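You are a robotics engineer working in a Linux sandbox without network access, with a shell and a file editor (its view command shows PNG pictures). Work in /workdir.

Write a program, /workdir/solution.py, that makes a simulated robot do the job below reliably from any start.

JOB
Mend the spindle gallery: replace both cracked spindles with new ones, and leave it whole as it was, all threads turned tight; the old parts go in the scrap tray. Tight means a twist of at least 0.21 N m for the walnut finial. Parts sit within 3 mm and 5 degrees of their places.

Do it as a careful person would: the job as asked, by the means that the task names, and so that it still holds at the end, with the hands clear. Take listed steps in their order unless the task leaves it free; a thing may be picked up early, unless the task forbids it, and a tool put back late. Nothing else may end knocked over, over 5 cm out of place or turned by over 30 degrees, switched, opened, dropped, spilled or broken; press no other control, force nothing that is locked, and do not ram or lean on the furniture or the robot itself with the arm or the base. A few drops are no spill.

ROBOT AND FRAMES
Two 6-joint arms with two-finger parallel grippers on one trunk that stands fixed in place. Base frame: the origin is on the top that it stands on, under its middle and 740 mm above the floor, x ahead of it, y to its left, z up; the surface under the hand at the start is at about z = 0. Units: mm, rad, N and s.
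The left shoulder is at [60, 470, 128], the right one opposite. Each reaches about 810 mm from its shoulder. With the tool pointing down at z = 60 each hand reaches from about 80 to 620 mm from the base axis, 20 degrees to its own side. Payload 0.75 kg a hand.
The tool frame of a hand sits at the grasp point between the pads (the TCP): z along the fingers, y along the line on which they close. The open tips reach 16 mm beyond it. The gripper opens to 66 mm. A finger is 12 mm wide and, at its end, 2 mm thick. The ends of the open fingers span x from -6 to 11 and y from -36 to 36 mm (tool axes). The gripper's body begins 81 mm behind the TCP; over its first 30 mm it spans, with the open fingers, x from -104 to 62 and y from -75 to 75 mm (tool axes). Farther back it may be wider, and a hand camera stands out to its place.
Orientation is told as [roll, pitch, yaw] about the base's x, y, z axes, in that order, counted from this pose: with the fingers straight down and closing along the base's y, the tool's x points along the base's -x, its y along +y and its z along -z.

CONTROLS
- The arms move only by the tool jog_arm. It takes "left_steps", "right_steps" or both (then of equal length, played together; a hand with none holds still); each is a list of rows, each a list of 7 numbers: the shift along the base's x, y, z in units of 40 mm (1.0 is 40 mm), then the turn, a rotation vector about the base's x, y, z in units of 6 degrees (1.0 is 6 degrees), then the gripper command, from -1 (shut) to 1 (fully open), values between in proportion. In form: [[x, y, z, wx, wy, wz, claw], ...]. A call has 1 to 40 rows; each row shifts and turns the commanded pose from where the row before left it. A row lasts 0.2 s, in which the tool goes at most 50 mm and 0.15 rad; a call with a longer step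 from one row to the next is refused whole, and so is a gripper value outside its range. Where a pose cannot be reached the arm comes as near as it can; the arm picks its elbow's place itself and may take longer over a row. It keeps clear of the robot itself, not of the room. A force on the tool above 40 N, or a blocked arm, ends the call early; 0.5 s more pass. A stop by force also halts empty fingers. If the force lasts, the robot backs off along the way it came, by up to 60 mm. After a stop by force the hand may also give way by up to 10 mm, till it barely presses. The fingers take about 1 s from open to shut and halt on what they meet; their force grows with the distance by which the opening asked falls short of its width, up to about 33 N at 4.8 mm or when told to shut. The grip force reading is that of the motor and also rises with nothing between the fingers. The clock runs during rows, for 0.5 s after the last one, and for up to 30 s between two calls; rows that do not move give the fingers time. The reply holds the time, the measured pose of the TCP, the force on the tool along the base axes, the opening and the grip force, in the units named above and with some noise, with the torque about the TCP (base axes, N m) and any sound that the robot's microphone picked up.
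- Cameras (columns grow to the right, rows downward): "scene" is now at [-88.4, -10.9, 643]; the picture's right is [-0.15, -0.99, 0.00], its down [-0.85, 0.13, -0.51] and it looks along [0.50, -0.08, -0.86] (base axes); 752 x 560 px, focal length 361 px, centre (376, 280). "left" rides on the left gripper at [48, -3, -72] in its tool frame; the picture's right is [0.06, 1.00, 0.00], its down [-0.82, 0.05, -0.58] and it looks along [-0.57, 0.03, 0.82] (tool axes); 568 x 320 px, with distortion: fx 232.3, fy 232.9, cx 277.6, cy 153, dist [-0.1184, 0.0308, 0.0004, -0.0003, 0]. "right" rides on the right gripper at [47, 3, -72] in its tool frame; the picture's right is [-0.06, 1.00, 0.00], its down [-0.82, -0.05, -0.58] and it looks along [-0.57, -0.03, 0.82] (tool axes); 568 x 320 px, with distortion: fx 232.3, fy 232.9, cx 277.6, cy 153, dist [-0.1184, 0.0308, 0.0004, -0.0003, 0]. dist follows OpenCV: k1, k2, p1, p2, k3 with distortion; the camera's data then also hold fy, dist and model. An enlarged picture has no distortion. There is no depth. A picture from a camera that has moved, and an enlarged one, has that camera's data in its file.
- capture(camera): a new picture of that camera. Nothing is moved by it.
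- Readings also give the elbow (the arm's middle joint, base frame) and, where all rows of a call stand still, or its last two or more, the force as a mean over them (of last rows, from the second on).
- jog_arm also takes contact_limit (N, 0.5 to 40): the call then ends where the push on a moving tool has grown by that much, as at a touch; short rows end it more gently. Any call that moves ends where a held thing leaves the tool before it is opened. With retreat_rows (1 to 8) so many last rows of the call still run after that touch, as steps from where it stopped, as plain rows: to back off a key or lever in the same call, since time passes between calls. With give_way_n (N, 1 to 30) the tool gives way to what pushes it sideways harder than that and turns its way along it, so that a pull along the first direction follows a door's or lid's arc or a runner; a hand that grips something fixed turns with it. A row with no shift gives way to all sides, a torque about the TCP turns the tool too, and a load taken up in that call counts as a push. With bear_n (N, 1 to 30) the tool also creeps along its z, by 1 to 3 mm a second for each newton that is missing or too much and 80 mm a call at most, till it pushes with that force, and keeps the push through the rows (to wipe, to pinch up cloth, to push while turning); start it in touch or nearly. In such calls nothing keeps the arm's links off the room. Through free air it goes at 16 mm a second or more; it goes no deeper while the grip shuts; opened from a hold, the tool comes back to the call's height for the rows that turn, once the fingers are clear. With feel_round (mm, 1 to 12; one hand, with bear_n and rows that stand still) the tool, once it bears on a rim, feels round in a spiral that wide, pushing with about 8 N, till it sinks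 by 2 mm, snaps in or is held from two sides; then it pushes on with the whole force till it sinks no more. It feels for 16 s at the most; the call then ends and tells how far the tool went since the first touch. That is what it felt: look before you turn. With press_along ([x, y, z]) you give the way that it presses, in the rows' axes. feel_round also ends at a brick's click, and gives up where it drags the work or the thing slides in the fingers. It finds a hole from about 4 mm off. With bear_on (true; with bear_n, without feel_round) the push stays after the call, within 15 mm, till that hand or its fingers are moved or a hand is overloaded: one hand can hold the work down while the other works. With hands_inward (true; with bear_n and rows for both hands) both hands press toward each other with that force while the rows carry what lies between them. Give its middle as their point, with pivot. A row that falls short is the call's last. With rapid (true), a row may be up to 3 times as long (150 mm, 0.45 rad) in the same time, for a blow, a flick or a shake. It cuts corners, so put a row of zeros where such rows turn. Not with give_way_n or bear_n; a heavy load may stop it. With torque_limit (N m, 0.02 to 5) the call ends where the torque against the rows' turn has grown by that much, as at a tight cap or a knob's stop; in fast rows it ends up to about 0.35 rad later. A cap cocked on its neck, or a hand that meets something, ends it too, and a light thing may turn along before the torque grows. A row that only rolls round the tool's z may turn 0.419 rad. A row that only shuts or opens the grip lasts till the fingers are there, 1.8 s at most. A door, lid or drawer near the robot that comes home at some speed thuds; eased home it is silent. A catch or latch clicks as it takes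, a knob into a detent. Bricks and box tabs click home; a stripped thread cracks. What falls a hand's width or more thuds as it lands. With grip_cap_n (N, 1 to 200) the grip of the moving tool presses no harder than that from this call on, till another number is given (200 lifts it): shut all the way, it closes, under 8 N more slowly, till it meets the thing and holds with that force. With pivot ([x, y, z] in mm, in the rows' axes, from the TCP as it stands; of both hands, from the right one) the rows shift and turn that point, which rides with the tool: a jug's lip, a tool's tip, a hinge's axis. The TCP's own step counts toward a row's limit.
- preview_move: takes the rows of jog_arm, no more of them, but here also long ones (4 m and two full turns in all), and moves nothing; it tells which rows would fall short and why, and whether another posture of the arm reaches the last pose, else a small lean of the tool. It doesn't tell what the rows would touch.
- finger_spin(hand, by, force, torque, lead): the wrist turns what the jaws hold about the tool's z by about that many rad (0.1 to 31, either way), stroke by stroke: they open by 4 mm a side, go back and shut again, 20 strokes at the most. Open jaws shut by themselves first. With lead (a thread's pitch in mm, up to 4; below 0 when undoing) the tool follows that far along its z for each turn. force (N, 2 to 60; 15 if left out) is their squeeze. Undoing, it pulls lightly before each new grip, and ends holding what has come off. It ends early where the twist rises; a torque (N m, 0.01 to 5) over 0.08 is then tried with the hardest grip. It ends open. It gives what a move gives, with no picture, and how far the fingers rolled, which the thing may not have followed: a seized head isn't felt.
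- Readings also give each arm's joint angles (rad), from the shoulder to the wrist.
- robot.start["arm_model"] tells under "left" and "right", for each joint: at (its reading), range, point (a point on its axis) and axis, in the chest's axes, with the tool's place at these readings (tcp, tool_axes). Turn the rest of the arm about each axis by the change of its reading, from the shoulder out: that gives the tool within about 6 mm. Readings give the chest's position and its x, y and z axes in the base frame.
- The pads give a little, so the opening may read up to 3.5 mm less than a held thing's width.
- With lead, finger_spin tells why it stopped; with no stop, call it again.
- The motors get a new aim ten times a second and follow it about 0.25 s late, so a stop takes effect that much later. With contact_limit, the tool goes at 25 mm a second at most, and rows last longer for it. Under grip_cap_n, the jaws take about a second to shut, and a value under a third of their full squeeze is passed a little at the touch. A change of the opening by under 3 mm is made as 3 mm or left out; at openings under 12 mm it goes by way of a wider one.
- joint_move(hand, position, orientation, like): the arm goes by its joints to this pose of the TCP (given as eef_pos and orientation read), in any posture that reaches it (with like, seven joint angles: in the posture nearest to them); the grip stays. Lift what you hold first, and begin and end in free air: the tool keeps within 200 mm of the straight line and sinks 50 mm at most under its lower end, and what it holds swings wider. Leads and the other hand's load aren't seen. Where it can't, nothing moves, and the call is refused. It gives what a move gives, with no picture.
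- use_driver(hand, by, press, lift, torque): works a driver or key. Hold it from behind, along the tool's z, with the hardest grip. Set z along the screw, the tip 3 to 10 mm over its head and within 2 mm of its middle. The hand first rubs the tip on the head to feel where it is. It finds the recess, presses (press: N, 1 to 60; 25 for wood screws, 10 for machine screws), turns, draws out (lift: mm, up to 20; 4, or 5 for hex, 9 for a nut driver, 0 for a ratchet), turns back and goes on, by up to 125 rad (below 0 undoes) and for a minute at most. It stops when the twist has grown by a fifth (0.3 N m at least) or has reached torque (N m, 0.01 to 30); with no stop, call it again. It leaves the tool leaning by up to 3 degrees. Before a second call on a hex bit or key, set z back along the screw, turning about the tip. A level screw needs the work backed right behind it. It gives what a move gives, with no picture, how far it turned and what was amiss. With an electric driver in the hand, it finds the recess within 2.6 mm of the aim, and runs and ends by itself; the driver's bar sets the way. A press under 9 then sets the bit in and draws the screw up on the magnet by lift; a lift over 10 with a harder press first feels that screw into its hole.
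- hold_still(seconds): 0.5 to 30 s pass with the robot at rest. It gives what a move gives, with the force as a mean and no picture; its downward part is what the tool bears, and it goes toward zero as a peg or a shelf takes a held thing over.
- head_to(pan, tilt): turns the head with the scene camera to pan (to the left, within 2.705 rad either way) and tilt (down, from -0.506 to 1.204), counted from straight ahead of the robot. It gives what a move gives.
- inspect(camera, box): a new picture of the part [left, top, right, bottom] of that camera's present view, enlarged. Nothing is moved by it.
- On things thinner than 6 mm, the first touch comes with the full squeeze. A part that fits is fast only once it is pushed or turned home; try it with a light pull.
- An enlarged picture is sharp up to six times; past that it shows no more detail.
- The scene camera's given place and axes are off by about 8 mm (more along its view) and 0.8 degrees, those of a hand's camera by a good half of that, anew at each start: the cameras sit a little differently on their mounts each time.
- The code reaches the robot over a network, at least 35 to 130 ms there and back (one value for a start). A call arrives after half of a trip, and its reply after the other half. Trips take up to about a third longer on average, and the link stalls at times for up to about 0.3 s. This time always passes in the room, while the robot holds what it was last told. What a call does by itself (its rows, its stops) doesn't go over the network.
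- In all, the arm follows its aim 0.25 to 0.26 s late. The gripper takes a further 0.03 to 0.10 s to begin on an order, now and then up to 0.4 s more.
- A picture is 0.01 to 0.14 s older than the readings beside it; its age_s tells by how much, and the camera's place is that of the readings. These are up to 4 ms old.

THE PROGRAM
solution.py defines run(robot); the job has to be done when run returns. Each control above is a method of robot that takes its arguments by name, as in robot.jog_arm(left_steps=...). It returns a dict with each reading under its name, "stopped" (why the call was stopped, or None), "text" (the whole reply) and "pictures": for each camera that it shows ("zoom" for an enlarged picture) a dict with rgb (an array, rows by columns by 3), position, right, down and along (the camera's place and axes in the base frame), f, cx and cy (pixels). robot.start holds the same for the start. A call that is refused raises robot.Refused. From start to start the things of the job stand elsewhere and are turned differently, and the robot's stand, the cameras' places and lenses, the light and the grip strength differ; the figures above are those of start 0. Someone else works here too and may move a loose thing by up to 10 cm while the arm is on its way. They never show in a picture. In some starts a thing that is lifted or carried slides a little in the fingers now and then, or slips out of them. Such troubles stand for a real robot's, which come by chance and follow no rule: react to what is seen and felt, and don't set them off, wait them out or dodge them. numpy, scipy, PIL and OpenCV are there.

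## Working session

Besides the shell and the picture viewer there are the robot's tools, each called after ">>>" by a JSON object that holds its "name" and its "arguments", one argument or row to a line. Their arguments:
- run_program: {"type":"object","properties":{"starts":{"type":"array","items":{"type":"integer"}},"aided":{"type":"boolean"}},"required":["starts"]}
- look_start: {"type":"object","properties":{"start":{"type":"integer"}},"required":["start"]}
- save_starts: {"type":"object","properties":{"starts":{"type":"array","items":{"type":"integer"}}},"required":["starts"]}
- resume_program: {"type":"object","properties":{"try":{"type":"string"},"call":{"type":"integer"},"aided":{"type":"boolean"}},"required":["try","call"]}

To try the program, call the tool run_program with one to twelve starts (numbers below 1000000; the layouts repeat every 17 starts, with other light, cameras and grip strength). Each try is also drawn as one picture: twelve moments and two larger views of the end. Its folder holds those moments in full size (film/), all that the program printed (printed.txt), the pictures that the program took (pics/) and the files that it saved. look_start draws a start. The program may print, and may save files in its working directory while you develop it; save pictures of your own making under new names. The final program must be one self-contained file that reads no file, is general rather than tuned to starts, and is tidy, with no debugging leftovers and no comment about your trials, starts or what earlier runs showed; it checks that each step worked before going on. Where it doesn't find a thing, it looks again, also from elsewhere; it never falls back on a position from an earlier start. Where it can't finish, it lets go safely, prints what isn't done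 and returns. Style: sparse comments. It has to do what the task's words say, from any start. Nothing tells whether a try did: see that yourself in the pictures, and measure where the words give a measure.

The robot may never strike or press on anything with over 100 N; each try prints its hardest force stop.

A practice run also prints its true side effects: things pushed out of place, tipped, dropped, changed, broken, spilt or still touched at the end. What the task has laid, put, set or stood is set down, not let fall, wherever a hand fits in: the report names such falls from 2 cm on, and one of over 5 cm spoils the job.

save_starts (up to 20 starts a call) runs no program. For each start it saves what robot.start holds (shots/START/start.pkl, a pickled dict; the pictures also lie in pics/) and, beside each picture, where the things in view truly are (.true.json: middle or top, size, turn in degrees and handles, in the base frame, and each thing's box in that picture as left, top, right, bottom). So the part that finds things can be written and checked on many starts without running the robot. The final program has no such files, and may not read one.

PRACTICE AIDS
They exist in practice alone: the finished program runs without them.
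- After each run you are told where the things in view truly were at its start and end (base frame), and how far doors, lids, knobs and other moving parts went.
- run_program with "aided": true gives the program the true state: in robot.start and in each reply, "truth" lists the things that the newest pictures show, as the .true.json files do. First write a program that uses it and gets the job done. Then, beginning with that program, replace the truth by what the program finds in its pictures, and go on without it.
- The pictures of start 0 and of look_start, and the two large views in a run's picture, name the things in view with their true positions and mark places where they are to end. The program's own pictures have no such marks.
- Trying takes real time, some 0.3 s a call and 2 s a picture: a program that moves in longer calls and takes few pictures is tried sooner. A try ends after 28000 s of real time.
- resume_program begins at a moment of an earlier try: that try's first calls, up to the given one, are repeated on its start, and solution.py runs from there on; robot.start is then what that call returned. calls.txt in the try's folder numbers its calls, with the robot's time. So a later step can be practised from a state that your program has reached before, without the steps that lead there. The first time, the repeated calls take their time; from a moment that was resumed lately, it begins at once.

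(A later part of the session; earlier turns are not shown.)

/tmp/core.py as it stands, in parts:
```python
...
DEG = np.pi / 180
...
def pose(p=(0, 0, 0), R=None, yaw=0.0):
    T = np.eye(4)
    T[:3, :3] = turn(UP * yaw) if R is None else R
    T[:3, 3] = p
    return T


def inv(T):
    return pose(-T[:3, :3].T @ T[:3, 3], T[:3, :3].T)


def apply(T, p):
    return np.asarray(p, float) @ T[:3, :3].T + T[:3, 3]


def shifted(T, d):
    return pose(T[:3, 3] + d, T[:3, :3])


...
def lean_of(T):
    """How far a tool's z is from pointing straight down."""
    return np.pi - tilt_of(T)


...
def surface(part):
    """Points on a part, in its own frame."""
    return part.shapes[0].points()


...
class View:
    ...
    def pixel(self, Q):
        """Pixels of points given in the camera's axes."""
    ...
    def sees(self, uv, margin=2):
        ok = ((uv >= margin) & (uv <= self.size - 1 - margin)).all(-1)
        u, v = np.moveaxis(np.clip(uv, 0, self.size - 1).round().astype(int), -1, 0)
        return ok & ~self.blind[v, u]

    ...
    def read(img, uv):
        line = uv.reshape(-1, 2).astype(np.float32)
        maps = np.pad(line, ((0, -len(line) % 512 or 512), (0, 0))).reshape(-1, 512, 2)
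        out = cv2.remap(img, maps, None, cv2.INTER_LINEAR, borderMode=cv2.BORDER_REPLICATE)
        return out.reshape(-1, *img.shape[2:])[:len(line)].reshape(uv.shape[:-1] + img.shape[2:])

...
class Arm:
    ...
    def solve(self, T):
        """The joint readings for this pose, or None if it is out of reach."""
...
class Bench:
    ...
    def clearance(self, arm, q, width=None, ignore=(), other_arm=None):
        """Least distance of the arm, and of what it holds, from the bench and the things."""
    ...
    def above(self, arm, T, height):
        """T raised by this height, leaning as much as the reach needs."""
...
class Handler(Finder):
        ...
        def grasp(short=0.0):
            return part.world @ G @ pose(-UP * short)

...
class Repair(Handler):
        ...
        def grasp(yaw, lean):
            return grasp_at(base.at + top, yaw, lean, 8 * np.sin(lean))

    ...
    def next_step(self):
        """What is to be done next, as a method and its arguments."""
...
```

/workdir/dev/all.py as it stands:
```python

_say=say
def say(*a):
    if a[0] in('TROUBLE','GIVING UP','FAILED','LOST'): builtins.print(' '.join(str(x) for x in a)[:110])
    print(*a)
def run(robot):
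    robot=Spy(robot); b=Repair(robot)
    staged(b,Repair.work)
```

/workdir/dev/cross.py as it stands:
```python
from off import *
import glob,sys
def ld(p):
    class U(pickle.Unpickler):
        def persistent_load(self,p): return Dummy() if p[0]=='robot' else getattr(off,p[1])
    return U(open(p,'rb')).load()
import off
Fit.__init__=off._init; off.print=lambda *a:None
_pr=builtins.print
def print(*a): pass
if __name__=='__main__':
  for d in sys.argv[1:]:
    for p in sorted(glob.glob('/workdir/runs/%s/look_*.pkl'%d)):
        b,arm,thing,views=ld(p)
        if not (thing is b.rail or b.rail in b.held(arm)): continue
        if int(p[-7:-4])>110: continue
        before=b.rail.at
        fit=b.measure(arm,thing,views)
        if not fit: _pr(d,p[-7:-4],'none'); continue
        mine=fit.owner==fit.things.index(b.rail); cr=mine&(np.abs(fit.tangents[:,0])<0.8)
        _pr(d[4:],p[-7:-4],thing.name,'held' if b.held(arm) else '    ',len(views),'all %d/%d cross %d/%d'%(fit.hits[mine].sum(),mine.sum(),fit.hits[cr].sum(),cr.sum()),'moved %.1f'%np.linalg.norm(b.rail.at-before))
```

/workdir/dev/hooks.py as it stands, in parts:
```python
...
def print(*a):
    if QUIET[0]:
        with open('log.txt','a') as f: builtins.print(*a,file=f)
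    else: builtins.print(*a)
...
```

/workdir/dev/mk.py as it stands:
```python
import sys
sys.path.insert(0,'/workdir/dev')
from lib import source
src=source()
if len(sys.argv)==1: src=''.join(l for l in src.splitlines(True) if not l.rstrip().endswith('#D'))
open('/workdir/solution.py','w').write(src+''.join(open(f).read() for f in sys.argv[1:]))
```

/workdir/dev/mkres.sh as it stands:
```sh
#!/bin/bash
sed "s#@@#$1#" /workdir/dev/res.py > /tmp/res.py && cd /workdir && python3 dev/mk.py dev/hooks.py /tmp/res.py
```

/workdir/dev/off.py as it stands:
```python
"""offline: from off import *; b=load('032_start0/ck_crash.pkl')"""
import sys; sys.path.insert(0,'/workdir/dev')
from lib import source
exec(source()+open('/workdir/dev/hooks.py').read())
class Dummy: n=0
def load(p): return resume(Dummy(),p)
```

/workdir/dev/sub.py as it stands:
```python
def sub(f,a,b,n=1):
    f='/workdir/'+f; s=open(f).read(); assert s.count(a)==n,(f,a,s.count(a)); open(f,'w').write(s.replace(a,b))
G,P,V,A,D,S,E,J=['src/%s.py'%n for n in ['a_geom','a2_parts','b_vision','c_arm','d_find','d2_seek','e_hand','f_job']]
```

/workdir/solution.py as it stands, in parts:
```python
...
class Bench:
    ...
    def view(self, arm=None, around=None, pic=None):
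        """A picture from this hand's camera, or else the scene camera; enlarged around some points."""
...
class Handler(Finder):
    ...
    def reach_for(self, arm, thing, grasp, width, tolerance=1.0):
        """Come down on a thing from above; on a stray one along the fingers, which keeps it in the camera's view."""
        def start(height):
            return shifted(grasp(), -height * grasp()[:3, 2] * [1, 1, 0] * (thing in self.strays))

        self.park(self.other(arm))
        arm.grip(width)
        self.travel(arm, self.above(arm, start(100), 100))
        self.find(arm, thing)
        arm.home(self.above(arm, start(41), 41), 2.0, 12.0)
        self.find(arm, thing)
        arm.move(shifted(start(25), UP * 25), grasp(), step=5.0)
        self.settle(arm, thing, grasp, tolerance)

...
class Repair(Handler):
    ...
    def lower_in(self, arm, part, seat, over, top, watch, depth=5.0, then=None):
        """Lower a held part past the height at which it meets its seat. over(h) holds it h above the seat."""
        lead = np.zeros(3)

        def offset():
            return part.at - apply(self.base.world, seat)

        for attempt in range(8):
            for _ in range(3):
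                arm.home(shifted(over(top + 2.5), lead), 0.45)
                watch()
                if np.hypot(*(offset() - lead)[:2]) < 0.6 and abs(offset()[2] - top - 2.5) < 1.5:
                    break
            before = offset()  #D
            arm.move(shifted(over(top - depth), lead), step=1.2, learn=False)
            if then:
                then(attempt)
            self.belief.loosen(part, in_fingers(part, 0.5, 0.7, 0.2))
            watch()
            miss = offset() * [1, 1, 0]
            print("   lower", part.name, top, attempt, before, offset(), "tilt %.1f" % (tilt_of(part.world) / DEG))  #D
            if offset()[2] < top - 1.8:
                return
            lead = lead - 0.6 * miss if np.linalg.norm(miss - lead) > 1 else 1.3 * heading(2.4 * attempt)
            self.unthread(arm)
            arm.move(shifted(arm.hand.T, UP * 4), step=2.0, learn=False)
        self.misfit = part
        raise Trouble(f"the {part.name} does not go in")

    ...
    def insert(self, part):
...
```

View /tmp/a.png

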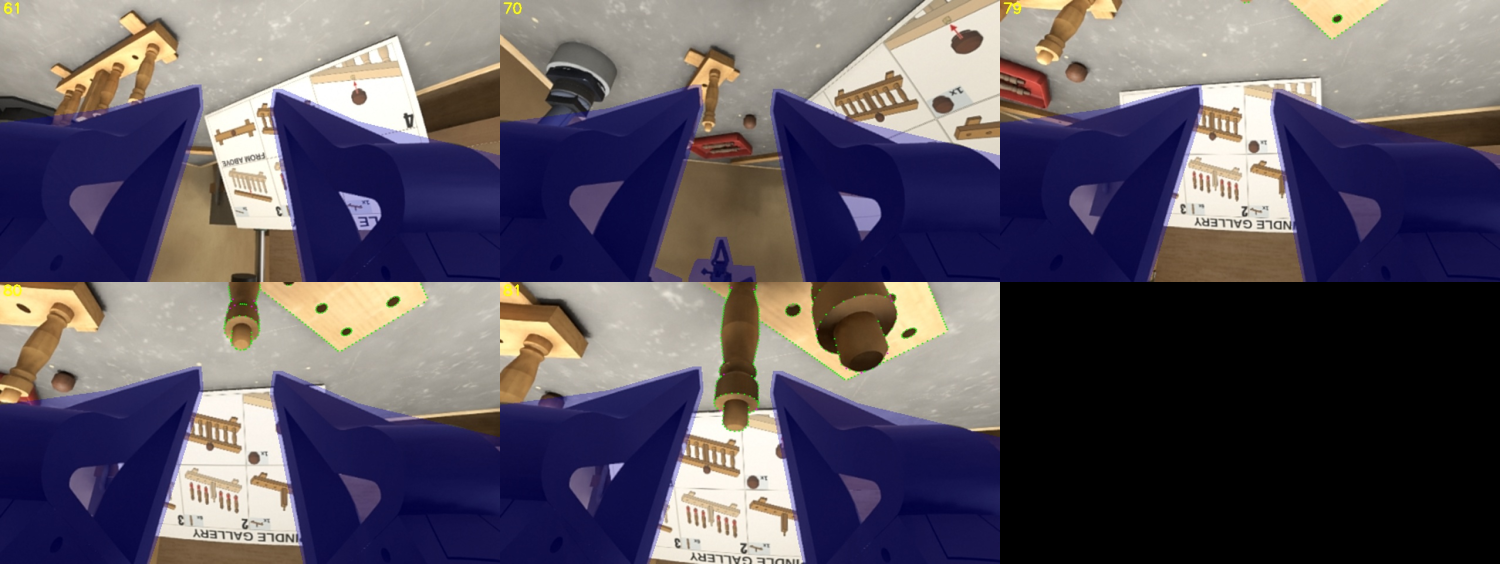

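```bash
cd /workdir && cat > /tmp/t.py <<'EOF'
import glob,re,numpy as np
np.set_printoptions(precision=2,suppress=True)
rows=[]
for f in sorted(glob.glob('/workdir/runs/0[56]*_start*/log.txt')):
    L=open(f).read().split('\n')
    for i,l in enumerate(L):
        m=re.match(r'   lower (\w+) ([\d.]+) (\d+) \[(.*?)\] \[(.*?)\]',l)
        if m:
            a=np.array(m[4].split(),float); b=np.array(m[5].split(),float)
            nxt=next((x for x in L[i+1:] if x.startswith(('   home','   lower','STEP','Trouble'))),'')
            rows.append((m[1],float(m[2]),int(m[3]),np.hypot(*b[:2]),float(m[2])-b[2],f.split('/')[3],nxt[:70]))
for key in [('spindle',10.),('handrail',28.),('handrail',10.),('finial',10.)]:
    R=[r for r in rows if r[:2]==key]
    ok=[r for r in R if r[4]>1.8]
    print(key,len(R),'accepted',len(ok),'miss q',np.quantile([r[3] for r in ok],[.5,.9,.99,1]),'depth q',np.quantile([r[4] for r in ok],[0,.02,.1,.5]))
    for r in R:
        if r[4]<3.0 or r[3]>1.6: print('     att %d miss %.1f depth %.1f'%r[2:5],*r[5:])
EOF
python3 /tmp/t.py
```

```text
('spindle', 10.0) 176 accepted 148 miss q [0.33 0.57 2.11 3.24] depth q [2.   2.12 3.25 5.54]
     att 0 miss 2.6 depth -0.2 050_start5    lower spindle 10.0 1 [-1.24  0.71 12.35] [-0.2   0.16  4.43] tilt 0
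     att 0 miss 0.5 depth 2.0 051_start1    home spindle [ 0.23 -0.01 -0.07] 0.32038487284140554
     att 0 miss 0.7 depth 2.1 052_start1    home spindle [ 0.02  0.14 -0.02] 1.0315081075469954
     att 0 miss 2.2 depth 1.1 052_start6    lower spindle 10.0 1 [-1.34  1.42 13.06] [-0.36  0.18  4.14] tilt 0
     att 0 miss 2.0 depth 0.1 053_start3001    lower spindle 10.0 1 [-0.44  0.14 12.15] [-0.41 -0.    6.45] tilt 0
     att 0 miss 2.3 depth -0.3 053_start3001    lower spindle 10.0 1 [-1.1   1.31 12.78] [-0.13  0.01  3.03] tilt 0
     att 0 miss 0.3 depth 2.8 053_start3008    home spindle [ 0.04 -0.19 -0.15] 0.45904672795292484
     att 0 miss 1.8 depth 0.1 053_start3009    lower spindle 10.0 1 [-0.4   1.16 12.13] [-0.42  0.01  5.05] tilt 0
     att 0 miss 1.0 depth 1.6 053_start3010    lower spindle 10.0 1 [ 1.16  0.22 11.67] [0.94 0.01 8.23] tilt 0.5
     att 1 miss 0.9 depth 1.8 053_start3010    lower spindle 10.0 2 [-1.22  0.37 12.08] [ 0.56 -0.02  7.91] tilt 0
     att 2 miss 0.6 depth 2.1 053_start3010    home spindle [ 0.25 -0.12  0.68] 1.219604581873127
     att 0 miss 0.3 depth 2.7 054_start3013    home spindle [-0.23  0.26  0.17] 0.45318942768021125
     att 0 miss 0.5 depth 2.1 054_start3014    home spindle [-0.23 -0.24 -0.07] 0.023245077112163223
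     att 0 miss 2.5 depth 0.1 054_start3015    lower spindle 10.0 1 [-0.77  1.35 11.71] [ 0.41 -1.91  9.97] tilt 0
     att 1 miss 2.0 depth 0.0 054_start3015    lower spindle 10.0 2 [-1.77  1.61 12.61] [-0.36  0.17  6.42] tilt 0
     att 0 miss 3.1 depth 0.1 054_start3015    lower spindle 10.0 1 [-0.2   1.84 13.14] [-0.33  0.13  5.97] tilt 0
     att 0 miss 0.8 depth 1.1 054_start3018    lower spindle 10.0 1 [ 1.4  -0.07 12.77] [ 1.72 -1.29  7.31] tilt 0
     att 1 miss 2.1 depth 2.7 054_start3018    home spindle [0.77 0.67 0.5 ] 0.3305123816820164
     att 0 miss 2.1 depth 2.5 058_start3012    home spindle [ 0.18  0.08 -0.94] 0.9252027326768907
     att 0 miss 0.2 depth 2.8 058_start3017    home spindle [ 0.15 -0.17 -0.44] 1.2979175576149966
     att 0 miss 1.1 depth 1.5 058_start3018    lower spindle 10.0 1 [ 1.    0.11 11.11] [-0.02  0.23  3.59] tilt 0
     att 0 miss 2.8 depth 0.3 058_start3019    lower spindle 10.0 1 [-0.34  0.85 13.26] [0.16 0.31 4.54] tilt 0.8
     att 0 miss 1.9 depth 0.3 058_start3023    lower spindle 10.0 1 [ 0.16  0.83 12.38] [-0.45  0.26  5.23] tilt 0
     att 0 miss 0.8 depth 1.3 058_start3024    lower spindle 10.0 1 [ 1.34  0.29 12.38] [ 2.68 -0.94  9.87] tilt 0
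     att 1 miss 2.8 depth 0.1 058_start3024    lower spindle 10.0 2 [-0.4   0.91 12.18] [ 1.87  0.7  10.04] tilt 0
     att 2 miss 2.0 depth -0.0 058_start3024    lower spindle 10.0 3 [-1.56  0.41 13.3 ] [-0.24  0.07  5.44] tilt 0
     att 0 miss 3.5 depth 0.2 058_start3026    lower spindle 10.0 1 [-0.37  2.44 12.8 ] [-0.03  0.31  3.22] tilt 1
     att 0 miss 1.0 depth 1.7 063_start3037    lower spindle 10.0 1 [ 1.06 -1.66 13.8 ] [ 1.65 -2.18 11.53] tilt 0
     att 1 miss 2.7 depth -1.5 063_start3037    lower spindle 10.0 2 [-0.93  0.98 13.05] [-0.23 -0.24  3.03] tilt 0
     att 0 miss 2.1 depth 0.0 063_start3037    lower spindle 10.0 1 [-0.94  0.84 12.61] [-0.31  0.12  4.8 ] tilt 0
     att 0 miss 0.7 depth 0.4 064_start4001    lower spindle 10.0 1 [ 1.62 -0.2  12.01] [ 2.13 -1.45  9.72] tilt 0
     att 1 miss 2.6 depth 0.3 064_start4001    lower spindle 10.0 2 [-0.19  1.48 12.84] [ 0.19 -0.11  6.  ] tilt 0
     att 0 miss 0.5 depth 2.3 064_start4002    home spindle [ 0.28 -0.17 -0.22] 0.09773792460330127
     att 0 miss 3.7 depth 0.4 064_start4004    lower spindle 10.0 1 [-1.42  2.13 12.86] [0.27 0.55 6.75] tilt 1.1
     att 0 miss 2.1 depth 0.2 064_start4005    lower spindle 10.0 1 [ 0.13  0.94 13.42] [0.31 0.12 5.52] tilt 0.3
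     att 0 miss 2.5 depth 0.1 064_start4007    lower spindle 10.0 1 [-0.65  0.91 12.09] [0.41 0.01 4.18] tilt 0.4
     att 0 miss 2.1 depth 0.2 064_start4011    lower spindle 10.0 1 [ 0.21  1.49 12.6 ] [ 0.2  -0.08  4.33] tilt 0
     att 0 miss 3.2 depth 0.3 064_start4011    lower spindle 10.0 1 [-0.06  1.3  13.34] [0.02 0.29 4.33] tilt 0.7
     att 0 miss 0.5 depth 2.3 065_start4013    home spindle [ 0.26  0.17 -0.24] 0.40456508636349287
     att 0 miss 3.2 depth 2.1 065_start4018    home spindle [ 2.59 -2.37  8.87] 1.185020768432266
('handrail', 28.0) 194 accepted 77 miss q [0.63 0.98 1.5  1.62] depth q [1.83 1.97 3.94 5.75]
     att 0 miss 1.8 depth -0.2 053_start3003    lower handrail 28.0 1 [-0.23 -1.16 30.39] [ 0.64  0.24 22.42] tilt 
     att 0 miss 0.7 depth 2.0 054_start3014    lower handrail 10.0 0 [-0.14 -0.47 12.32] [-0.34 -0.31  2.76] tilt 
     att 0 miss 1.0 depth -0.2 054_start3017    lower handrail 28.0 1 [ 1.01 -0.45 30.64] [ 1.51 -0.84 28.05] tilt 
     att 1 miss 1.7 depth -0.1 054_start3017    lower handrail 28.0 2 [-0.71  0.8  30.13] [-0.9   0.98 27.93] tilt 
     att 2 miss 1.3 depth 0.1 054_start3017    lower handrail 28.0 3 [ 0.16 -0.84 30.25] [ 0.34 -1.82 27.85] tilt 
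     att 3 miss 1.9 depth 0.1 054_start3017    lower handrail 28.0 4 [ 0.46  1.1  29.9 ] [ 0.59  0.73 28.  ] tilt 
     att 4 miss 0.9 depth 0.0 054_start3017    lower handrail 28.0 5 [-1.26  0.07 30.67] [-0.98 -0.7  27.87] tilt 
     att 5 miss 1.2 depth 0.1 054_start3017    lower handrail 28.0 6 [ 0.91 -1.1  31.56] [ 1.25 -1.76 27.76] tilt 
     att 6 miss 2.2 depth 0.2 054_start3017    lower handrail 28.0 7 [ 0.2   0.07 31.21] [ 0.35 -0.23 27.74] tilt 
     att 7 miss 0.4 depth 0.3 054_start3017 STEP take_stock 434
     att 0 miss 1.1 depth -0.2 054_start3017    lower handrail 28.0 1 [-0.24  0.62 29.91] [-0.06  0.48 28.14] tilt 
     att 1 miss 0.5 depth -0.1 054_start3017    lower handrail 28.0 2 [-1.23  1.05 30.9 ] [-1.03  0.52 28.04] tilt 
     att 2 miss 1.2 depth -0.0 054_start3017    lower handrail 28.0 3 [-0.19 -1.36 30.63] [-0.27 -1.21 28.09] tilt 
     att 3 miss 1.2 depth -0.1 054_start3017    lower handrail 28.0 4 [ 1.2   1.28 30.04] [ 0.8   1.31 28.12] tilt 
     att 4 miss 1.5 depth -0.1 054_start3017    lower handrail 28.0 5 [-0.95 -0.59 30.06] [-0.99 -0.26 28.09] tilt 
     att 5 miss 1.0 depth -0.1 054_start3017    lower handrail 28.0 6 [ 1.4  -0.81 31.53] [ 0.8  -0.6  28.06] tilt 
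     att 6 miss 1.0 depth -0.1 054_start3017    lower handrail 28.0 7 [-0.4   0.88 29.84] [-0.28  0.54 27.99] tilt 
     att 7 miss 0.6 depth 0.0 054_start3017 STEP take_stock 550
     att 0 miss 0.3 depth -0.2 054_start3017    lower handrail 28.0 1 [ 1.45  0.01 29.89] [ 0.68  1.14 28.07] tilt 
     att 1 miss 1.3 depth -0.1 054_start3017    lower handrail 28.0 2 [ 1.05 -0.44 29.5 ] [ 1.01 -0.71 27.98] tilt 
     att 2 miss 1.2 depth 0.0 054_start3017    lower handrail 28.0 3 [ 0.57 -1.35 29.82] [ 0.39 -1.19 28.16] tilt 
     att 3 miss 1.3 depth -0.2 054_start3017    lower handrail 28.0 4 [ 0.52  1.11 31.87] [ 1.85  0.83 27.72] tilt 
     att 4 miss 2.0 depth 0.3 054_start3017    lower handrail 28.0 5 [-0.54  0.65 31.25] [ 0.13 -0.19 27.99] tilt 
     att 5 miss 0.2 depth 0.0 054_start3017    lower handrail 28.0 6 [ 1.25 -1.04 29.86] [ 1.21 -1.41 28.08] tilt 
     att 6 miss 1.9 depth -0.1 054_start3017    lower handrail 28.0 7 [-0.47  1.02 31.  ] [-0.36  0.39 27.96] tilt 
     att 7 miss 0.5 depth 0.0 054_start3017 STEP take_stock 686
     att 0 miss 0.5 depth -0.3 054_start3017    lower handrail 28.0 1 [ 0.93  0.45 29.7 ] [ 2.55 -1.96 28.16] tilt 
     att 1 miss 3.2 depth -0.2 054_start3017    lower handrail 28.0 2 [-0.64  1.24 31.66] [-0.02  0.49 28.17] tilt 
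     att 2 miss 0.5 depth -0.2 054_start3017    lower handrail 28.0 3 [ 0.25 -1.08 31.11] [ 0.42 -1.66 28.01] tilt 
     att 3 miss 1.7 depth -0.0 054_start3017    lower handrail 28.0 4 [ 0.64  1.07 30.15] [ 0.66  0.55 28.13] tilt 
     att 4 miss 0.9 depth -0.1 054_start3017    lower handrail 28.0 5 [-1.23 -0.81 30.15] [-1.08 -1.31 28.08] tilt 
     att 5 miss 1.7 depth -0.1 054_start3017    lower handrail 28.0 6 [-1.01  0.15 29.96] [-1.3  -0.4  28.01] tilt 
     att 6 miss 1.4 depth -0.0 054_start3017    lower handrail 28.0 7 [ 0.44  1.04 31.17] [ 0.43  0.83 28.1 ] tilt 
     att 7 miss 0.9 depth -0.1 054_start3017 STEP take_stock 835
     att 0 miss 1.1 depth -0.5 054_start3017    lower handrail 28.0 1 [-0.44  0.32 30.41] [-0.16 -0.15 28.35] tilt 
     att 1 miss 0.2 depth -0.4 054_start3017    lower handrail 28.0 2 [-1.1   0.87 30.5 ] [-1.6   0.74 28.34] tilt 
     att 2 miss 1.8 depth -0.3 054_start3017    lower handrail 28.0 3 [-0.18 -1.04 30.02] [-0.04 -1.15 28.11] tilt 
     att 3 miss 1.2 depth -0.1 054_start3017    lower handrail 28.0 4 [ 0.98  0.54 31.58] [ 0.29  0.71 28.03] tilt 
     att 4 miss 0.8 depth -0.0 054_start3017    lower handrail 28.0 5 [-1.08  0.1  30.1 ] [-1.18  0.56 28.05] tilt 
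     att 5 miss 1.3 depth -0.1 054_start3017    lower handrail 28.0 6 [ 1.27 -0.74 30.53] [ 1.21 -0.31 28.22] tilt 
     att 6 miss 1.2 depth -0.2 054_start3017    lower handrail 28.0 7 [-0.62  1.02 30.42] [-0.45  0.65 27.88] tilt 
     att 7 miss 0.8 depth 0.1 054_start3017 STEP take_stock 924
     att 0 miss 1.6 depth 8.1 054_start3017    lower handrail 10.0 0 [-1.15 -3.71 17.8 ] [-2.43 -6.57 18.27] tilt 
     att 0 miss 1.5 depth 0.5 054_start3017    lower handrail 28.0 1 [-0.52  1.02 30.46] [-0.28  0.04 27.54] tilt 
     att 1 miss 0.3 depth 0.5 054_start3017    lower handrail 28.0 2 [-0.42  0.69 31.01] [ 0.17 -0.52 27.5 ] tilt 
     att 2 miss 0.5 depth 0.5 054_start3017    lower handrail 28.0 3 [-1.46  1.51 29.78] [-0.84  0.25 27.5 ] tilt 
     att 3 miss 0.9 depth 0.5 054_start3017    lower handrail 28.0 4 [ 0.96  0.77 30.58] [ 1.04  0.2  27.3 ] tilt 
     att 4 miss 1.1 depth 0.7 054_start3017    lower handrail 28.0 5 [-1.63 -0.42 29.69] [-1.61 -0.21 27.36] tilt 
     att 5 miss 1.6 depth 0.6 054_start3017    lower handrail 28.0 6 [ 0.66 -0.57 30.48] [ 0.98 -1.89 27.53] tilt 
     att 6 miss 2.1 depth 0.5 054_start3017    lower handrail 28.0 7 [ 0.54  0.23 30.51] [ 0.89 -0.5  27.23] tilt 
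     att 7 miss 1.0 depth 0.8 054_start3017 STEP take_stock 1272
     att 0 miss 0.7 depth 1.3 054_start3017    lower handrail 28.0 1 [ 1.16  0.15 30.64] [ 2.22 -1.14 26.48] tilt 
     att 1 miss 2.5 depth 1.5 054_start3017    lower handrail 28.0 2 [ 0.28  0.47 31.01] [ 0.63 -0.68 26.1 ] tilt 
     att 2 miss 0.9 depth 1.9 054_start3017 
     att 0 miss 0.9 depth 0.5 054_start3018    lower handrail 28.0 1 [ 1.44 -0.24 29.76] [ 1.01 -0.22 21.23] tilt 
     att 0 miss 1.5 depth -0.7 054_start3018    lower handrail 28.0 1 [-1.09 -0.72 29.5 ] [-0.53 -0.22 28.65] tilt 
     att 1 miss 0.6 depth -0.6 054_start3018    lower handrail 28.0 2 [-1.28  0.9  29.44] [-0.67  1.29 28.9 ] tilt 
     att 2 miss 1.5 depth -0.9 054_start3018    lower handrail 28.0 3 [-0.34 -1.08 31.41] [ 1.02  0.39 28.76] tilt 
     att 3 miss 1.1 depth -0.8 054_start3018    lower handrail 28.0 4 [ 0.04 -1.44 30.68] [ 0.33 -0.74 29.06] tilt 
     att 4 miss 0.8 depth -1.1 054_start3018    lower handrail 28.0 5 [-1.05 -1.   30.44] [ 0.09  0.53 28.98] tilt 
     att 5 miss 0.5 depth -1.0 054_start3018    lower handrail 28.0 6 [-0.65 -1.46 30.58] [-0.13 -0.47 28.97] tilt 
     att 6 miss 0.5 depth -1.0 054_start3018    lower handrail 28.0 7 [-0.47 -1.17 30.22] [ 0.3  -0.39 29.  ] tilt 
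     att 7 miss 0.5 depth -1.0 054_start3018 STEP take_stock 651
     att 0 miss 0.9 depth -0.5 054_start3018    lower handrail 28.0 1 [ 0.91  0.39 31.04] [ 1.41  0.96 28.78] tilt 
     att 1 miss 1.7 depth -0.8 054_start3018    lower handrail 28.0 2 [-0.89  0.81 30.55] [-0.3   1.41 28.81] tilt 
     att 2 miss 1.4 depth -0.8 054_start3018    lower handrail 28.0 3 [ 0.04 -1.05 30.17] [ 0.1  -1.02 29.12] tilt 
     att 3 miss 1.0 depth -1.1 054_start3018    lower handrail 28.0 4 [ 1.1   0.86 30.9 ] [ 1.32  0.67 28.9 ] tilt 
     att 4 miss 1.5 depth -0.9 054_start3018    lower handrail 28.0 5 [-1.11 -0.36 30.62] [-0.52 -0.04 29.01] tilt 
     att 5 miss 0.5 depth -1.0 054_start3018    lower handrail 28.0 6 [ 1.06 -0.71 30.63] [ 1.28 -0.42 28.93] tilt 
     att 6 miss 1.3 depth -0.9 054_start3018    lower handrail 28.0 7 [-0.03  1.25 31.01] [ 0.79  2.06 28.73] tilt 
     att 7 miss 2.2 depth -0.7 054_start3018 STEP take_stock 760
     att 0 miss 1.3 depth -1.2 054_start3018    lower handrail 28.0 1 [-0.63 -0.23 30.5 ] [-0.2   0.32 29.33] tilt 
     att 1 miss 0.4 depth -1.3 054_start3018    lower handrail 28.0 2 [-1.29  1.23 30.43] [-0.73  1.84 29.  ] tilt 
     att 2 miss 2.0 depth -1.0 054_start3018    lower handrail 28.0 3 [ 0.1  -1.2  30.42] [ 0.57 -0.72 29.21] tilt 
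     att 3 miss 0.9 depth -1.2 054_start3018    lower handrail 28.0 4 [ 1.04  1.23 31.28] [ 0.97  1.63 29.23] tilt 
     att 4 miss 1.9 depth -1.2 054_start3018    lower handrail 28.0 5 [-1.2  -0.42 30.96] [-0.71  0.18 29.07] tilt 
     att 5 miss 0.7 depth -1.1 054_start3018    lower handrail 28.0 6 [ 0.71 -0.96 29.72] [ 1.32 -0.49 29.23] tilt 
     att 6 miss 1.4 depth -1.2 054_start3018    lower handrail 28.0 7 [-0.13  1.21 29.89] [-0.02  1.38 29.23] tilt 
     att 7 miss 1.4 depth -1.2 054_start3018 STEP take_stock 834
     att 0 miss 0.7 depth -1.2 054_start3018    lower handrail 28.0 1 [ 0.81  0.2  29.82] [ 0.97  0.4  29.16] tilt 
     att 1 miss 1.0 depth -1.2 054_start3018    lower handrail 28.0 2 [-0.98  0.74 30.1 ] [-1.04  0.73 29.19] tilt 
     att 2 miss 1.3 depth -1.2 054_start3018    lower handrail 28.0 3 [ 0.28 -1.48 30.41] [ 0.61 -1.24 29.18] tilt 
     att 3 miss 1.4 depth -1.2 054_start3018    lower handrail 28.0 4 [ 0.92  0.72 30.44] [ 1.4   1.36 29.06] tilt 
     att 4 miss 2.0 depth -1.1 054_start3018    lower handrail 28.0 5 [-1.38 -0.7  29.7 ] [-0.42  0.06 29.21] tilt 
     att 5 miss 0.4 depth -1.2 054_start3018    lower handrail 28.0 6 [ 1.39 -0.26 31.19] [ 1.8  -0.11 29.17] tilt 
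     att 6 miss 1.8 depth -1.2 054_start3018    lower handrail 28.0 7 [-0.26  1.35 31.03] [ 0.24  0.98 29.02] tilt 
     att 7 miss 1.0 depth -1.0 054_start3018 STEP take_stock 932
     att 0 miss 0.3 depth -0.8 054_start3018    lower handrail 28.0 1 [ 1.66  0.34 31.23] [ 1.72  0.33 29.09] tilt 
     att 1 miss 1.8 depth -1.1 054_start3018    lower handrail 28.0 2 [-1.39  0.73 31.06] [-0.4   0.71 28.74] tilt 
     att 2 miss 0.8 depth -0.7 054_start3018    lower handrail 28.0 3 [ 0.03 -1.43 29.76] [ 0.72 -1.01 29.  ] tilt 
     att 3 miss 1.2 depth -1.0 054_start3018    lower handrail 28.0 4 [ 1.13  1.09 29.93] [ 1.81  1.67 29.08] tilt 
     att 4 miss 2.5 depth -1.1 054_start3018    lower handrail 28.0 5 [ 0.29  0.11 30.99] [ 0.08  0.28 29.  ] tilt 
     att 5 miss 0.3 depth -1.0 054_start3018    lower handrail 28.0 6 [ 0.56 -0.67 31.5 ] [ 0.67 -0.34 28.83] tilt 
     att 6 miss 0.8 depth -0.8 054_start3018    lower handrail 28.0 7 [-0.61  1.79 30.79] [-0.23  2.21 28.94] tilt 
     att 7 miss 2.2 depth -0.9 054_start3018 STEP take_stock 1030
     att 0 miss 0.8 depth -0.5 054_start3018    lower handrail 28.0 1 [ 1.22 -0.21 30.83] [ 1.64  0.67 28.61] tilt 
     att 1 miss 1.8 depth -0.6 054_start3018    lower handrail 28.0 2 [-0.61  0.74 30.51] [-0.32  1.24 28.61] tilt 
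     att 2 miss 1.3 depth -0.6 054_start3018    lower handrail 28.0 3 [ 0.37 -1.1  31.08] [-0.33 -1.55 28.96] tilt 
     att 3 miss 1.6 depth -1.0 054_start3018    lower handrail 28.0 4 [ 0.91  1.09 30.21] [ 1.38  1.27 28.97] tilt 
     att 4 miss 1.9 depth -1.0 054_start3018    lower handrail 28.0 5 [-1.18 -0.53 30.87] [-1.33 -0.8  28.82] tilt 
     att 5 miss 1.6 depth -0.8 054_start3018    lower handrail 28.0 6 [ 0.84 -0.47 29.89] [ 1.16 -0.32 28.98] tilt 
     att 6 miss 1.2 depth -1.0 054_start3018    lower handrail 28.0 7 [-0.53  1.59 29.81] [-0.42  1.66 29.2 ] tilt 
     att 7 miss 1.7 depth -1.2 054_start3018 STEP take_stock 1109
     att 0 miss 1.1 depth 0.1 054_start3018    lower handrail 28.0 1 [-0.34 -0.15 31.19] [ 0.11  0.65 27.95] tilt 
     att 1 miss 0.7 depth 0.1 054_start3018    lower handrail 28.0 2 [-0.62 -0.83 31.57] [-0.88 -0.98 28.36] tilt 
     att 2 miss 1.3 depth -0.4 054_start3018    lower handrail 28.0 3 [-0.05 -0.96 30.04] [-0.22 -1.4  28.12] tilt 
     att 3 miss 1.4 depth -0.1 054_start3018    lower handrail 28.0 4 [ 0.87  0.92 29.67] [ 1.5  1.6 28.3] tilt 0.8
     att 4 miss 2.2 depth -0.3 054_start3018    lower handrail 28.0 5 [-1.48 -0.47 31.29] [-1.33  0.   28.11] tilt 
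     att 5 miss 1.3 depth -0.1 054_start3018    lower handrail 28.0 6 [ 0.71 -0.39 30.92] [ 1.18  0.05 28.24] tilt 
     att 6 miss 1.2 depth -0.2 054_start3018    lower handrail 28.0 7 [-0.23  1.14 29.67] [ 0.27  1.38 28.22] tilt 
     att 7 miss 1.4 depth -0.2 054_start3018 STEP take_stock 1241
     att 0 miss 0.7 depth -0.2 054_start3018    lower handrail 28.0 1 [ 1.61 -0.16 30.95] [ 1.96  0.14 28.02] tilt 
     att 1 miss 2.0 depth -0.0 054_start3018    lower handrail 28.0 2 [-1.14  0.93 30.06] [-0.72  1.1  27.98] tilt 
     att 2 miss 1.3 depth 0.0 054_start3018    lower handrail 28.0 3 [ 0.08 -1.37 30.54] [ 0.07 -1.27 28.11] tilt 
     att 3 miss 1.3 depth -0.1 054_start3018    lower handrail 28.0 4 [ 1.22  1.04 31.59] [ 2.    1.93 28.01] tilt 
     att 4 miss 2.8 depth -0.0 054_start3018    lower handrail 28.0 5 [-0.75  0.18 30.44] [-0.78  0.01 28.03] tilt 
     att 5 miss 0.8 depth -0.0 054_start3018    lower handrail 28.0 6 [ 1.35 -0.22 29.8 ] [ 1.68 -0.1  28.14] tilt 
     att 6 miss 1.7 depth -0.1 054_start3018    lower handrail 28.0 7 [ 0.19  0.9  31.13] [ 0.02  2.35 28.07] tilt 
     att 7 miss 2.4 depth -0.1 054_start3018 
     att 0 miss 2.3 depth 0.1 063_start3034    lower handrail 28.0 1 [-0.76  0.17 28.51] [-0.11 -0.6  18.38] tilt 
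     att 0 miss 0.7 depth 3.0 064_start4003    lower handrail 10.0 0 [-0.06  0.27 12.05] [ 0.31 -0.7   5.71] tilt 
     att 0 miss 0.6 depth 1.8 064_start4010    lower handrail 10.0 0 [ 0.48  0.23 11.96] [0.14 0.46 2.72] tilt 0.2
('handrail', 10.0) 87 accepted 73 miss q [0.49 0.82 0.92 0.92] depth q [2.49 2.88 3.76 5.88]
     att 0 miss 0.6 depth 2.9 050_start5    home handrail [ 0.3   0.12 -0.02] 0.07960722180348943
     att 0 miss 3.6 depth -6.8 053_start3005    lower handrail 10.0 1 [ 3.65 -1.04 17.48] [ 2.94 -1.11 17.3 ] tilt 
     att 1 miss 3.1 depth -7.3 053_start3005 STEP take_stock 378
     att 0 miss 0.8 depth 2.8 053_start3010    home handrail [ 0.27  0.23 -0.04] 0.14062925600506412
     att 0 miss 0.6 depth 1.6 054_start3015    lower handrail 10.0 1 [ 0.74  0.06 12.03] [ 0.33 -0.56  2.47] tilt 
     att 0 miss 7.0 depth -8.3 054_start3017    lower handrail 10.0 1 [-0.79 -5.88 17.88] [-0.59 -3.53 16.65] tilt 
     att 1 miss 3.6 depth -6.6 054_start3017    lower handrail 10.0 2 [ 0.57 -2.6  16.4 ] [ 1.28 -0.82 16.56] tilt 
     att 2 miss 1.5 depth -6.6 054_start3017    lower handrail 10.0 3 [ 2.24  2.29 16.21] [ 2.27  1.96 16.32] tilt 
     att 3 miss 3.0 depth -6.3 054_start3017    lower handrail 10.0 4 [-0.18  2.61 16.12] [ 0.9   5.71 16.02] tilt 
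     att 4 miss 5.8 depth -6.0 054_start3017 STEP take_stock 1119
     att 0 miss 0.8 depth -3.1 054_start3018    lower handrail 10.0 1 [ 0.69  1.05 14.33] [ 1.88  0.83 16.55] tilt 
     att 1 miss 2.1 depth -6.6 054_start3018    lower handrail 10.0 2 [ 3.64 -4.85 17.57] [ 3.22 -3.81 17.09] tilt 
     att 2 miss 5.0 depth -7.1 054_start3018    lower handrail 10.0 3 [-1.44  2.55 14.34] [-2.48  5.12 11.05] tilt 
     att 3 miss 5.7 depth -1.1 054_start3018    lower handrail 10.0 4 [-5.95  4.41 19.45] [-4.35  4.72 24.14] tilt 
     att 4 miss 6.4 depth -14.1 054_start3018 STEP take_stock 527
     att 0 miss 0.9 depth 2.5 063_start3027    home handrail [0.49 0.49 0.4 ] 0.16864093708256328
     att 0 miss 1.0 depth 1.2 064_start4001    lower handrail 10.0 1 [ 1.14 -0.11 11.62] [ 0.9  -0.21  1.77] tilt 
('finial', 10.0) 73 accepted 72 miss q [1.03 1.98 2.95 3.43] depth q [3.39 3.49 4.18 4.85]
     att 0 miss 1.6 depth 5.2 052_start1 STEP screw_down 411
     att 0 miss 1.9 depth 3.4 052_start6 STEP screw_down 440
     att 0 miss 1.8 depth 4.2 053_start3006 STEP screw_down 331
     att 0 miss 1.7 depth 5.2 053_start3011 STEP screw_down 360
     att 0 miss 3.3 depth 0.6 054_start3012 STEP take_stock 348
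     att 0 miss 1.8 depth 4.6 054_start3015 STEP screw_down 456
     att 0 miss 2.0 depth 5.1 058_start3020 STEP screw_down 332
     att 0 miss 1.7 depth 4.6 058_start3025 STEP screw_down 373
     att 0 miss 2.0 depth 5.0 063_start3027 STEP screw_down 378
     att 0 miss 2.8 depth 5.6 063_start3028 STEP screw_down 380
     att 0 miss 2.1 depth 4.9 063_start3037 STEP screw_down 425
     att 0 miss 2.1 depth 4.6 064_start4012 STEP screw_down 337
     att 0 miss 3.4 depth 4.9 065_start4015 STEP screw_down 365
     att 0 miss 1.6 depth 4.9 065_start4016 STEP screw_down 348
     att 0 miss 2.4 depth 4.9 065_start4017 STEP screw_down 370
     att 0 miss 2.2 depth 4.9 065_start4021 STEP screw_down 420
     att 0 miss 1.7 depth 4.8 065_start4023 STEP screw_down 349
```

```bash
cd /workdir && cat > /tmp/e.py <<'EOF'
import sys; sys.path.insert(0,'/workdir/dev')
from sub import *
sub(J,"if offset()[2] < top - 1.8:","if offset()[2] < top - max(1.8, np.linalg.norm(miss)):")
sub(E,'''"""Come down on a thing from above; on a stray one along the fingers, which keeps it in the camera's view."""''',
 '''"""Come along the fingers, which keeps a thing in the camera's view; the last stretch straight down if it stands."""''')
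sub(E,"[1, 1, 0] * (thing in self.strays))","[1, 1, 0] * (height > 50 or thing in self.strays))")
EOF
python3 /tmp/e.py; python3 dev/mk.py dev/hooks.py dev/all.py && python3 -m py_compile solution.py && grep -n "def reach_for" -A16 solution.py; cat dev/mkres.sh; ls dev
```

```text
1502:    def reach_for(self, arm, thing, grasp, width, tolerance=1.0):
1503-        """Come along the fingers, which keeps a thing in the camera's view; the last stretch straight down if it stands."""
1504-        def start(height):
1505-            return shifted(grasp(), -height * grasp()[:3, 2] * [1, 1, 0] * (height > 50 or thing in self.strays))
1506-
1507-        self.park(self.other(arm))
1508-        arm.grip(width)
1509-        self.travel(arm, self.above(arm, start(100), 100))
1510-        self.find(arm, thing)
1511-        arm.home(self.above(arm, start(41), 41), 2.0, 12.0)
1512-        self.find(arm, thing)
1513-        arm.move(shifted(start(25), UP * 25), grasp(), step=5.0)
1514-        self.settle(arm, thing, grasp, tolerance)
1515-
1516-    def shut_on(self, arm, thing, size):
1517-        width = arm.grip(0)
1518-        if not size - 5 < width < size + 2:
#!/bin/bash
sed "s#@@#$1#" /workdir/dev/res.py > /tmp/res.py && cd /workdir && python3 dev/mk.py dev/hooks.py /tmp/res.py
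__pycache__
all.py
an1.py
an10.py
an11.py
an12.py
an13.py
an14.py
an15.py
an16.py
an17.py
an18.py
an19.py
an2.py
an20.py
an21.py
an22.py
an23.py
an3.py
an4.py
an5.py
an6.py
an7.py
an8.py
an9.py
cross.py
cross2.py
cross3.py
drop.py
hooks.py
kin.py
lay.py
lib.py
mk.py
mkres.sh
off.py
replay.py
res.py
scrapchk.py
show.py
sim.py
sim2.py
sim3.py
stages.py
sub.py
survey.py
t1.py
t_break.py
t_unthread.py
x1.py
x10.py
x2.py
x3.py
x4.py
x5.py
x6.py
x7.py
x8.py
x9.py
```

```bash
cd /workdir/dev && cat > /tmp/t.py <<'EOF'
import sys; sys.path.insert(0,'/workdir/dev')
from cross import *
from cross import _pr
import off
off.say=lambda *a:None
class Stop(Exception): pass
def reach_for(self,arm,thing,grasp,width,tol=1.0):
    out=[]
    for back in (0,1):
        try:
            T=self.above(arm,shifted(grasp(),-100*grasp()[:3,2]*[1,1,0]*back),100)
        except OutOfReach: out.append('UNREACH'); continue
        C=T@arm.lens; P=apply(thing.world,surface(thing)); uv=arm.whole.pixel(apply(inv(C),P))
        q=arm.solve(T); T2=self.above(arm,grasp(),41)
        room=min(self.clearance(arm,arm.solve(pose((1-k)*T[:3,3]+k*T2[:3,3],T2[:3,:3] if k>.5 else T[:3,:3])) if arm.solve(pose((1-k)*T[:3,3]+k*T2[:3,3],T2[:3,:3] if k>.5 else T[:3,:3])) is not None else q,width,[thing]) for k in (0,.3,.6,1))
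        out.append('seen %.2f lean %.0f room %.0f'%(arm.whole.sees(uv).mean(),lean_of(T)/DEG,room))
    if lean_of(grasp())>3*DEG: _pr(NAME,'lean %.0f'%(lean_of(grasp())/DEG),out)
    raise Stop
Repair.reach_for=reach_for
for f in sorted(glob.glob('/workdir/runs/06[345]_start*/ck_*.pkl')):
    NAME=f.split('runs/')[1]
    if not any(k in f for k in('pull','take_spare','bring','put_back')): continue
    b=load(NAME)
    try:
        s,*a=b.next_step(); s(*a)
    except Stop: pass
EOF
python3 /tmp/t.py
```

```text
063_start3027/ck_131_pull.pkl lean 30 ['seen 0.00 lean 34 room 29', 'seen 0.58 lean 30 room 29']
063_start3027/ck_166_pull.pkl lean 10 ['seen 0.75 lean 13 room 23', 'seen 1.00 lean 10 room 23']
063_start3027/ck_202_take_spare.pkl lean 30 ['seen 0.05 lean 30 room 35', 'seen 0.59 lean 30 room 35']
063_start3027/ck_258_take_spare.pkl lean 10 ['seen 0.99 lean 10 room 60', 'seen 1.00 lean 10 room 60']
063_start3028/ck_135_pull.pkl lean 10 ['seen 0.69 lean 13 room 25', 'seen 1.00 lean 10 room 25']
063_start3028/ck_202_take_spare.pkl lean 10 ['seen 0.97 lean 10 room 45', 'seen 1.00 lean 10 room 45']
063_start3032/ck_142_pull.pkl lean 10 ['seen 0.53 lean 16 room 25', 'seen 1.00 lean 13 room 25']
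063_start3032/ck_176_pull.pkl lean 10 ['seen 0.99 lean 10 room 23', 'seen 1.00 lean 10 room 23']
063_start3032/ck_213_take_spare.pkl lean 10 ['seen 0.99 lean 10 room 42', 'seen 1.00 lean 10 room 42']
063_start3032/ck_248_take_spare.pkl lean 10 ['seen 0.99 lean 10 room 60', 'seen 1.00 lean 10 room 60']
063_start3033/ck_010_bring_within_reach.pkl lean 8 ['seen 0.33 lean 14 room 27', 'seen 0.68 lean 8 room 27']
063_start3034/ck_136_pull.pkl lean 10 ['seen 0.99 lean 10 room 25', 'seen 1.00 lean 10 room 25']
063_start3034/ck_207_take_spare.pkl lean 10 ['seen 0.99 lean 10 room 29', 'seen 1.00 lean 10 room 29']
063_start3035/ck_146_pull.pkl lean 20 ['seen 0.19 lean 26 room 31', 'seen 0.99 lean 20 room 31']
063_start3035/ck_261_take_spare.pkl lean 20 ['seen 0.40 lean 20 room 60', 'seen 0.99 lean 20 room 60']
063_start3036/ck_134_pull.pkl lean 20 ['seen 0.30 lean 23 room 31', 'seen 0.96 lean 20 room 31']
063_start3036/ck_205_take_spare.pkl lean 20 ['seen 0.40 lean 20 room 47', 'seen 0.97 lean 20 room 47']
063_start3037/ck_134_pull.pkl lean 30 ['seen 0.05 lean 30 room 30', 'seen 0.58 lean 30 room 30']
063_start3037/ck_203_take_spare.pkl lean 30 ['seen 0.03 lean 30 room 39', 'seen 0.69 lean 33 room 39']
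064_start4001/ck_132_pull.pkl lean 10 ['seen 0.44 lean 19 room 25', 'seen 1.00 lean 13 room 25']
064_start4001/ck_172_pull.pkl lean 10 ['seen 0.99 lean 10 room 25', 'seen 1.00 lean 10 room 25']
064_start4001/ck_207_take_spare.pkl lean 10 ['seen 0.99 lean 10 room 39', 'seen 1.00 lean 10 room 39']
064_start4001/ck_244_take_spare.pkl lean 10 ['seen 0.99 lean 10 room 60', 'seen 1.00 lean 10 room 60']
064_start4002/ck_010_bring_within_reach.pkl lean 8 ['seen 0.33 lean 14 room 27', 'seen 0.55 lean 11 room 27']
064_start4002/ck_446_put_back.pkl lean 8 ['seen 0.57 lean 8 room 27', 'seen 0.71 lean 8 room 27']
064_start4003/ck_154_pull.pkl lean 10 ['seen 0.99 lean 10 room 25', 'seen 1.00 lean 10 room 25']
064_start4003/ck_221_take_spare.pkl lean 10 ['seen 0.99 lean 10 room 29', 'seen 1.00 lean 10 room 29']
064_start4004/ck_141_pull.pkl lean 30 ['seen 0.05 lean 30 room 30', 'seen 0.58 lean 30 room 30']
064_start4004/ck_247_take_spare.pkl lean 30 ['seen 0.04 lean 30 room 60', 'seen 0.58 lean 30 room 60']
064_start4005/ck_129_pull.pkl lean 20 ['seen 0.40 lean 20 room 31', 'seen 0.98 lean 20 room 31']
064_start4005/ck_200_take_spare.pkl lean 20 ['seen 0.40 lean 20 room 47', 'seen 0.99 lean 20 room 47']
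064_start4006/ck_136_pull.pkl lean 30 ['seen 0.06 lean 30 room 29', 'seen 0.60 lean 30 room 29']
064_start4006/ck_206_take_spare.pkl lean 30 ['seen 0.06 lean 30 room 39', 'seen 0.71 lean 33 room 39']
064_start4009/ck_133_pull.pkl lean 10 ['seen 0.99 lean 10 room 23', 'seen 1.00 lean 10 room 23']
064_start4009/ck_210_take_spare.pkl lean 10 ['seen 0.99 lean 10 room 29', 'seen 1.00 lean 10 room 29']
064_start4010/ck_010_bring_within_reach.pkl lean 24 ['seen 0.23 lean 27 room 27', 'seen 0.42 lean 24 room 27']
064_start4010/ck_158_pull.pkl lean 10 ['seen 0.70 lean 13 room 26', 'seen 1.00 lean 10 room 26']
064_start4010/ck_283_take_spare.pkl lean 10 ['seen 0.99 lean 10 room 60', 'seen 1.00 lean 10 room 60']
064_start4010/ck_500_put_back.pkl lean 16 ['seen 0.39 lean 16 room 27', 'seen 0.49 lean 16 room 27']
064_start4011/ck_150_pull.pkl lean 10 ['seen 0.99 lean 10 room 23', 'seen 1.00 lean 10 room 23']
064_start4011/ck_217_take_spare.pkl lean 10 ['seen 0.99 lean 10 room 30', 'seen 1.00 lean 10 room 30']
064_start4012/ck_127_pull.pkl lean 20 ['seen 0.31 lean 23 room 28', 'seen 0.98 lean 20 room 28']
064_start4012/ck_160_pull.pkl lean 10 ['seen 0.99 lean 10 room 25', 'seen 1.00 lean 10 room 25']
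064_start4012/ck_194_take_spare.pkl lean 10 ['seen 0.99 lean 10 room 46', 'seen 1.00 lean 10 room 46']
064_start4012/ck_236_take_spare.pkl lean 20 ['seen 0.40 lean 20 room 60', 'seen 0.98 lean 20 room 60']
065_start4013/ck_142_pull.pkl lean 20 ['seen 0.14 lean 27 room 27', 'seen 0.97 lean 20 room 27']
065_start4013/ck_187_pull.pkl lean 10 ['seen 0.74 lean 13 room 23', 'seen 1.00 lean 10 room 23']
065_start4013/ck_224_take_spare.pkl lean 20 ['seen 0.40 lean 20 room 33', 'seen 0.97 lean 20 room 33']
065_start4013/ck_270_take_spare.pkl lean 10 ['seen 0.99 lean 10 room 60', 'seen 1.00 lean 10 room 60']
065_start4018/ck_142_pull.pkl lean 10 ['seen 0.41 lean 19 room 31', 'seen 1.00 lean 13 room 31']
065_start4018/ck_179_pull.pkl lean 10 ['seen 0.98 lean 10 room 23', 'seen 1.00 lean 10 room 23']
065_start4018/ck_218_take_spare.pkl lean 10 ['seen 0.98 lean 10 room 42', 'seen 1.00 lean 10 room 42']
065_start4018/ck_317_take_spare.pkl lean 10 ['seen 0.98 lean 10 room 60', 'seen 1.00 lean 10 room 60']
065_start4019/ck_010_bring_within_reach.pkl lean 8 ['seen 0.31 lean 14 room 27', 'seen 0.57 lean 11 room 27']
065_start4019/ck_458_put_back.pkl lean 8 ['seen 0.63 lean 8 room 27', 'seen 0.74 lean 8 room 27']
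065_start4020/ck_135_pull.pkl lean 10 ['seen 0.99 lean 10 room 25', 'seen 1.00 lean 10 room 25']
065_start4020/ck_209_take_spare.pkl lean 10 ['seen 0.99 lean 10 room 29', 'seen 1.00 lean 10 room 29']
065_start4021/ck_142_pull.pkl lean 30 ['seen 0.06 lean 30 room 30', 'seen 0.59 lean 30 room 30']
065_start4021/ck_272_take_spare.pkl lean 30 ['seen 0.06 lean 30 room 60', 'seen 0.58 lean 30 room 60']
065_start4022/ck_140_pull.pkl lean 10 ['seen 0.51 lean 16 room 26', 'seen 1.00 lean 13 room 26']
065_start4022/ck_217_take_spare.pkl lean 20 ['seen 0.40 lean 20 room 48', 'seen 0.97 lean 20 room 48']
065_start4023/ck_132_pull.pkl lean 30 ['seen 0.05 lean 30 room 30', 'seen 0.59 lean 30 room 30']
065_start4023/ck_202_take_spare.pkl lean 30 ['seen 0.05 lean 30 room 47', 'seen 0.58 lean 30 room 47']
065_start4023/ck_211_take_spare.pkl lean 30 ['seen 0.04 lean 30 room 41', 'seen 0.58 lean 30 room 41']
065_start4023/ck_219_take_spare.pkl lean 30 ['seen 0.05 lean 30 room 39', 'seen 0.69 lean 28 room 39']
```

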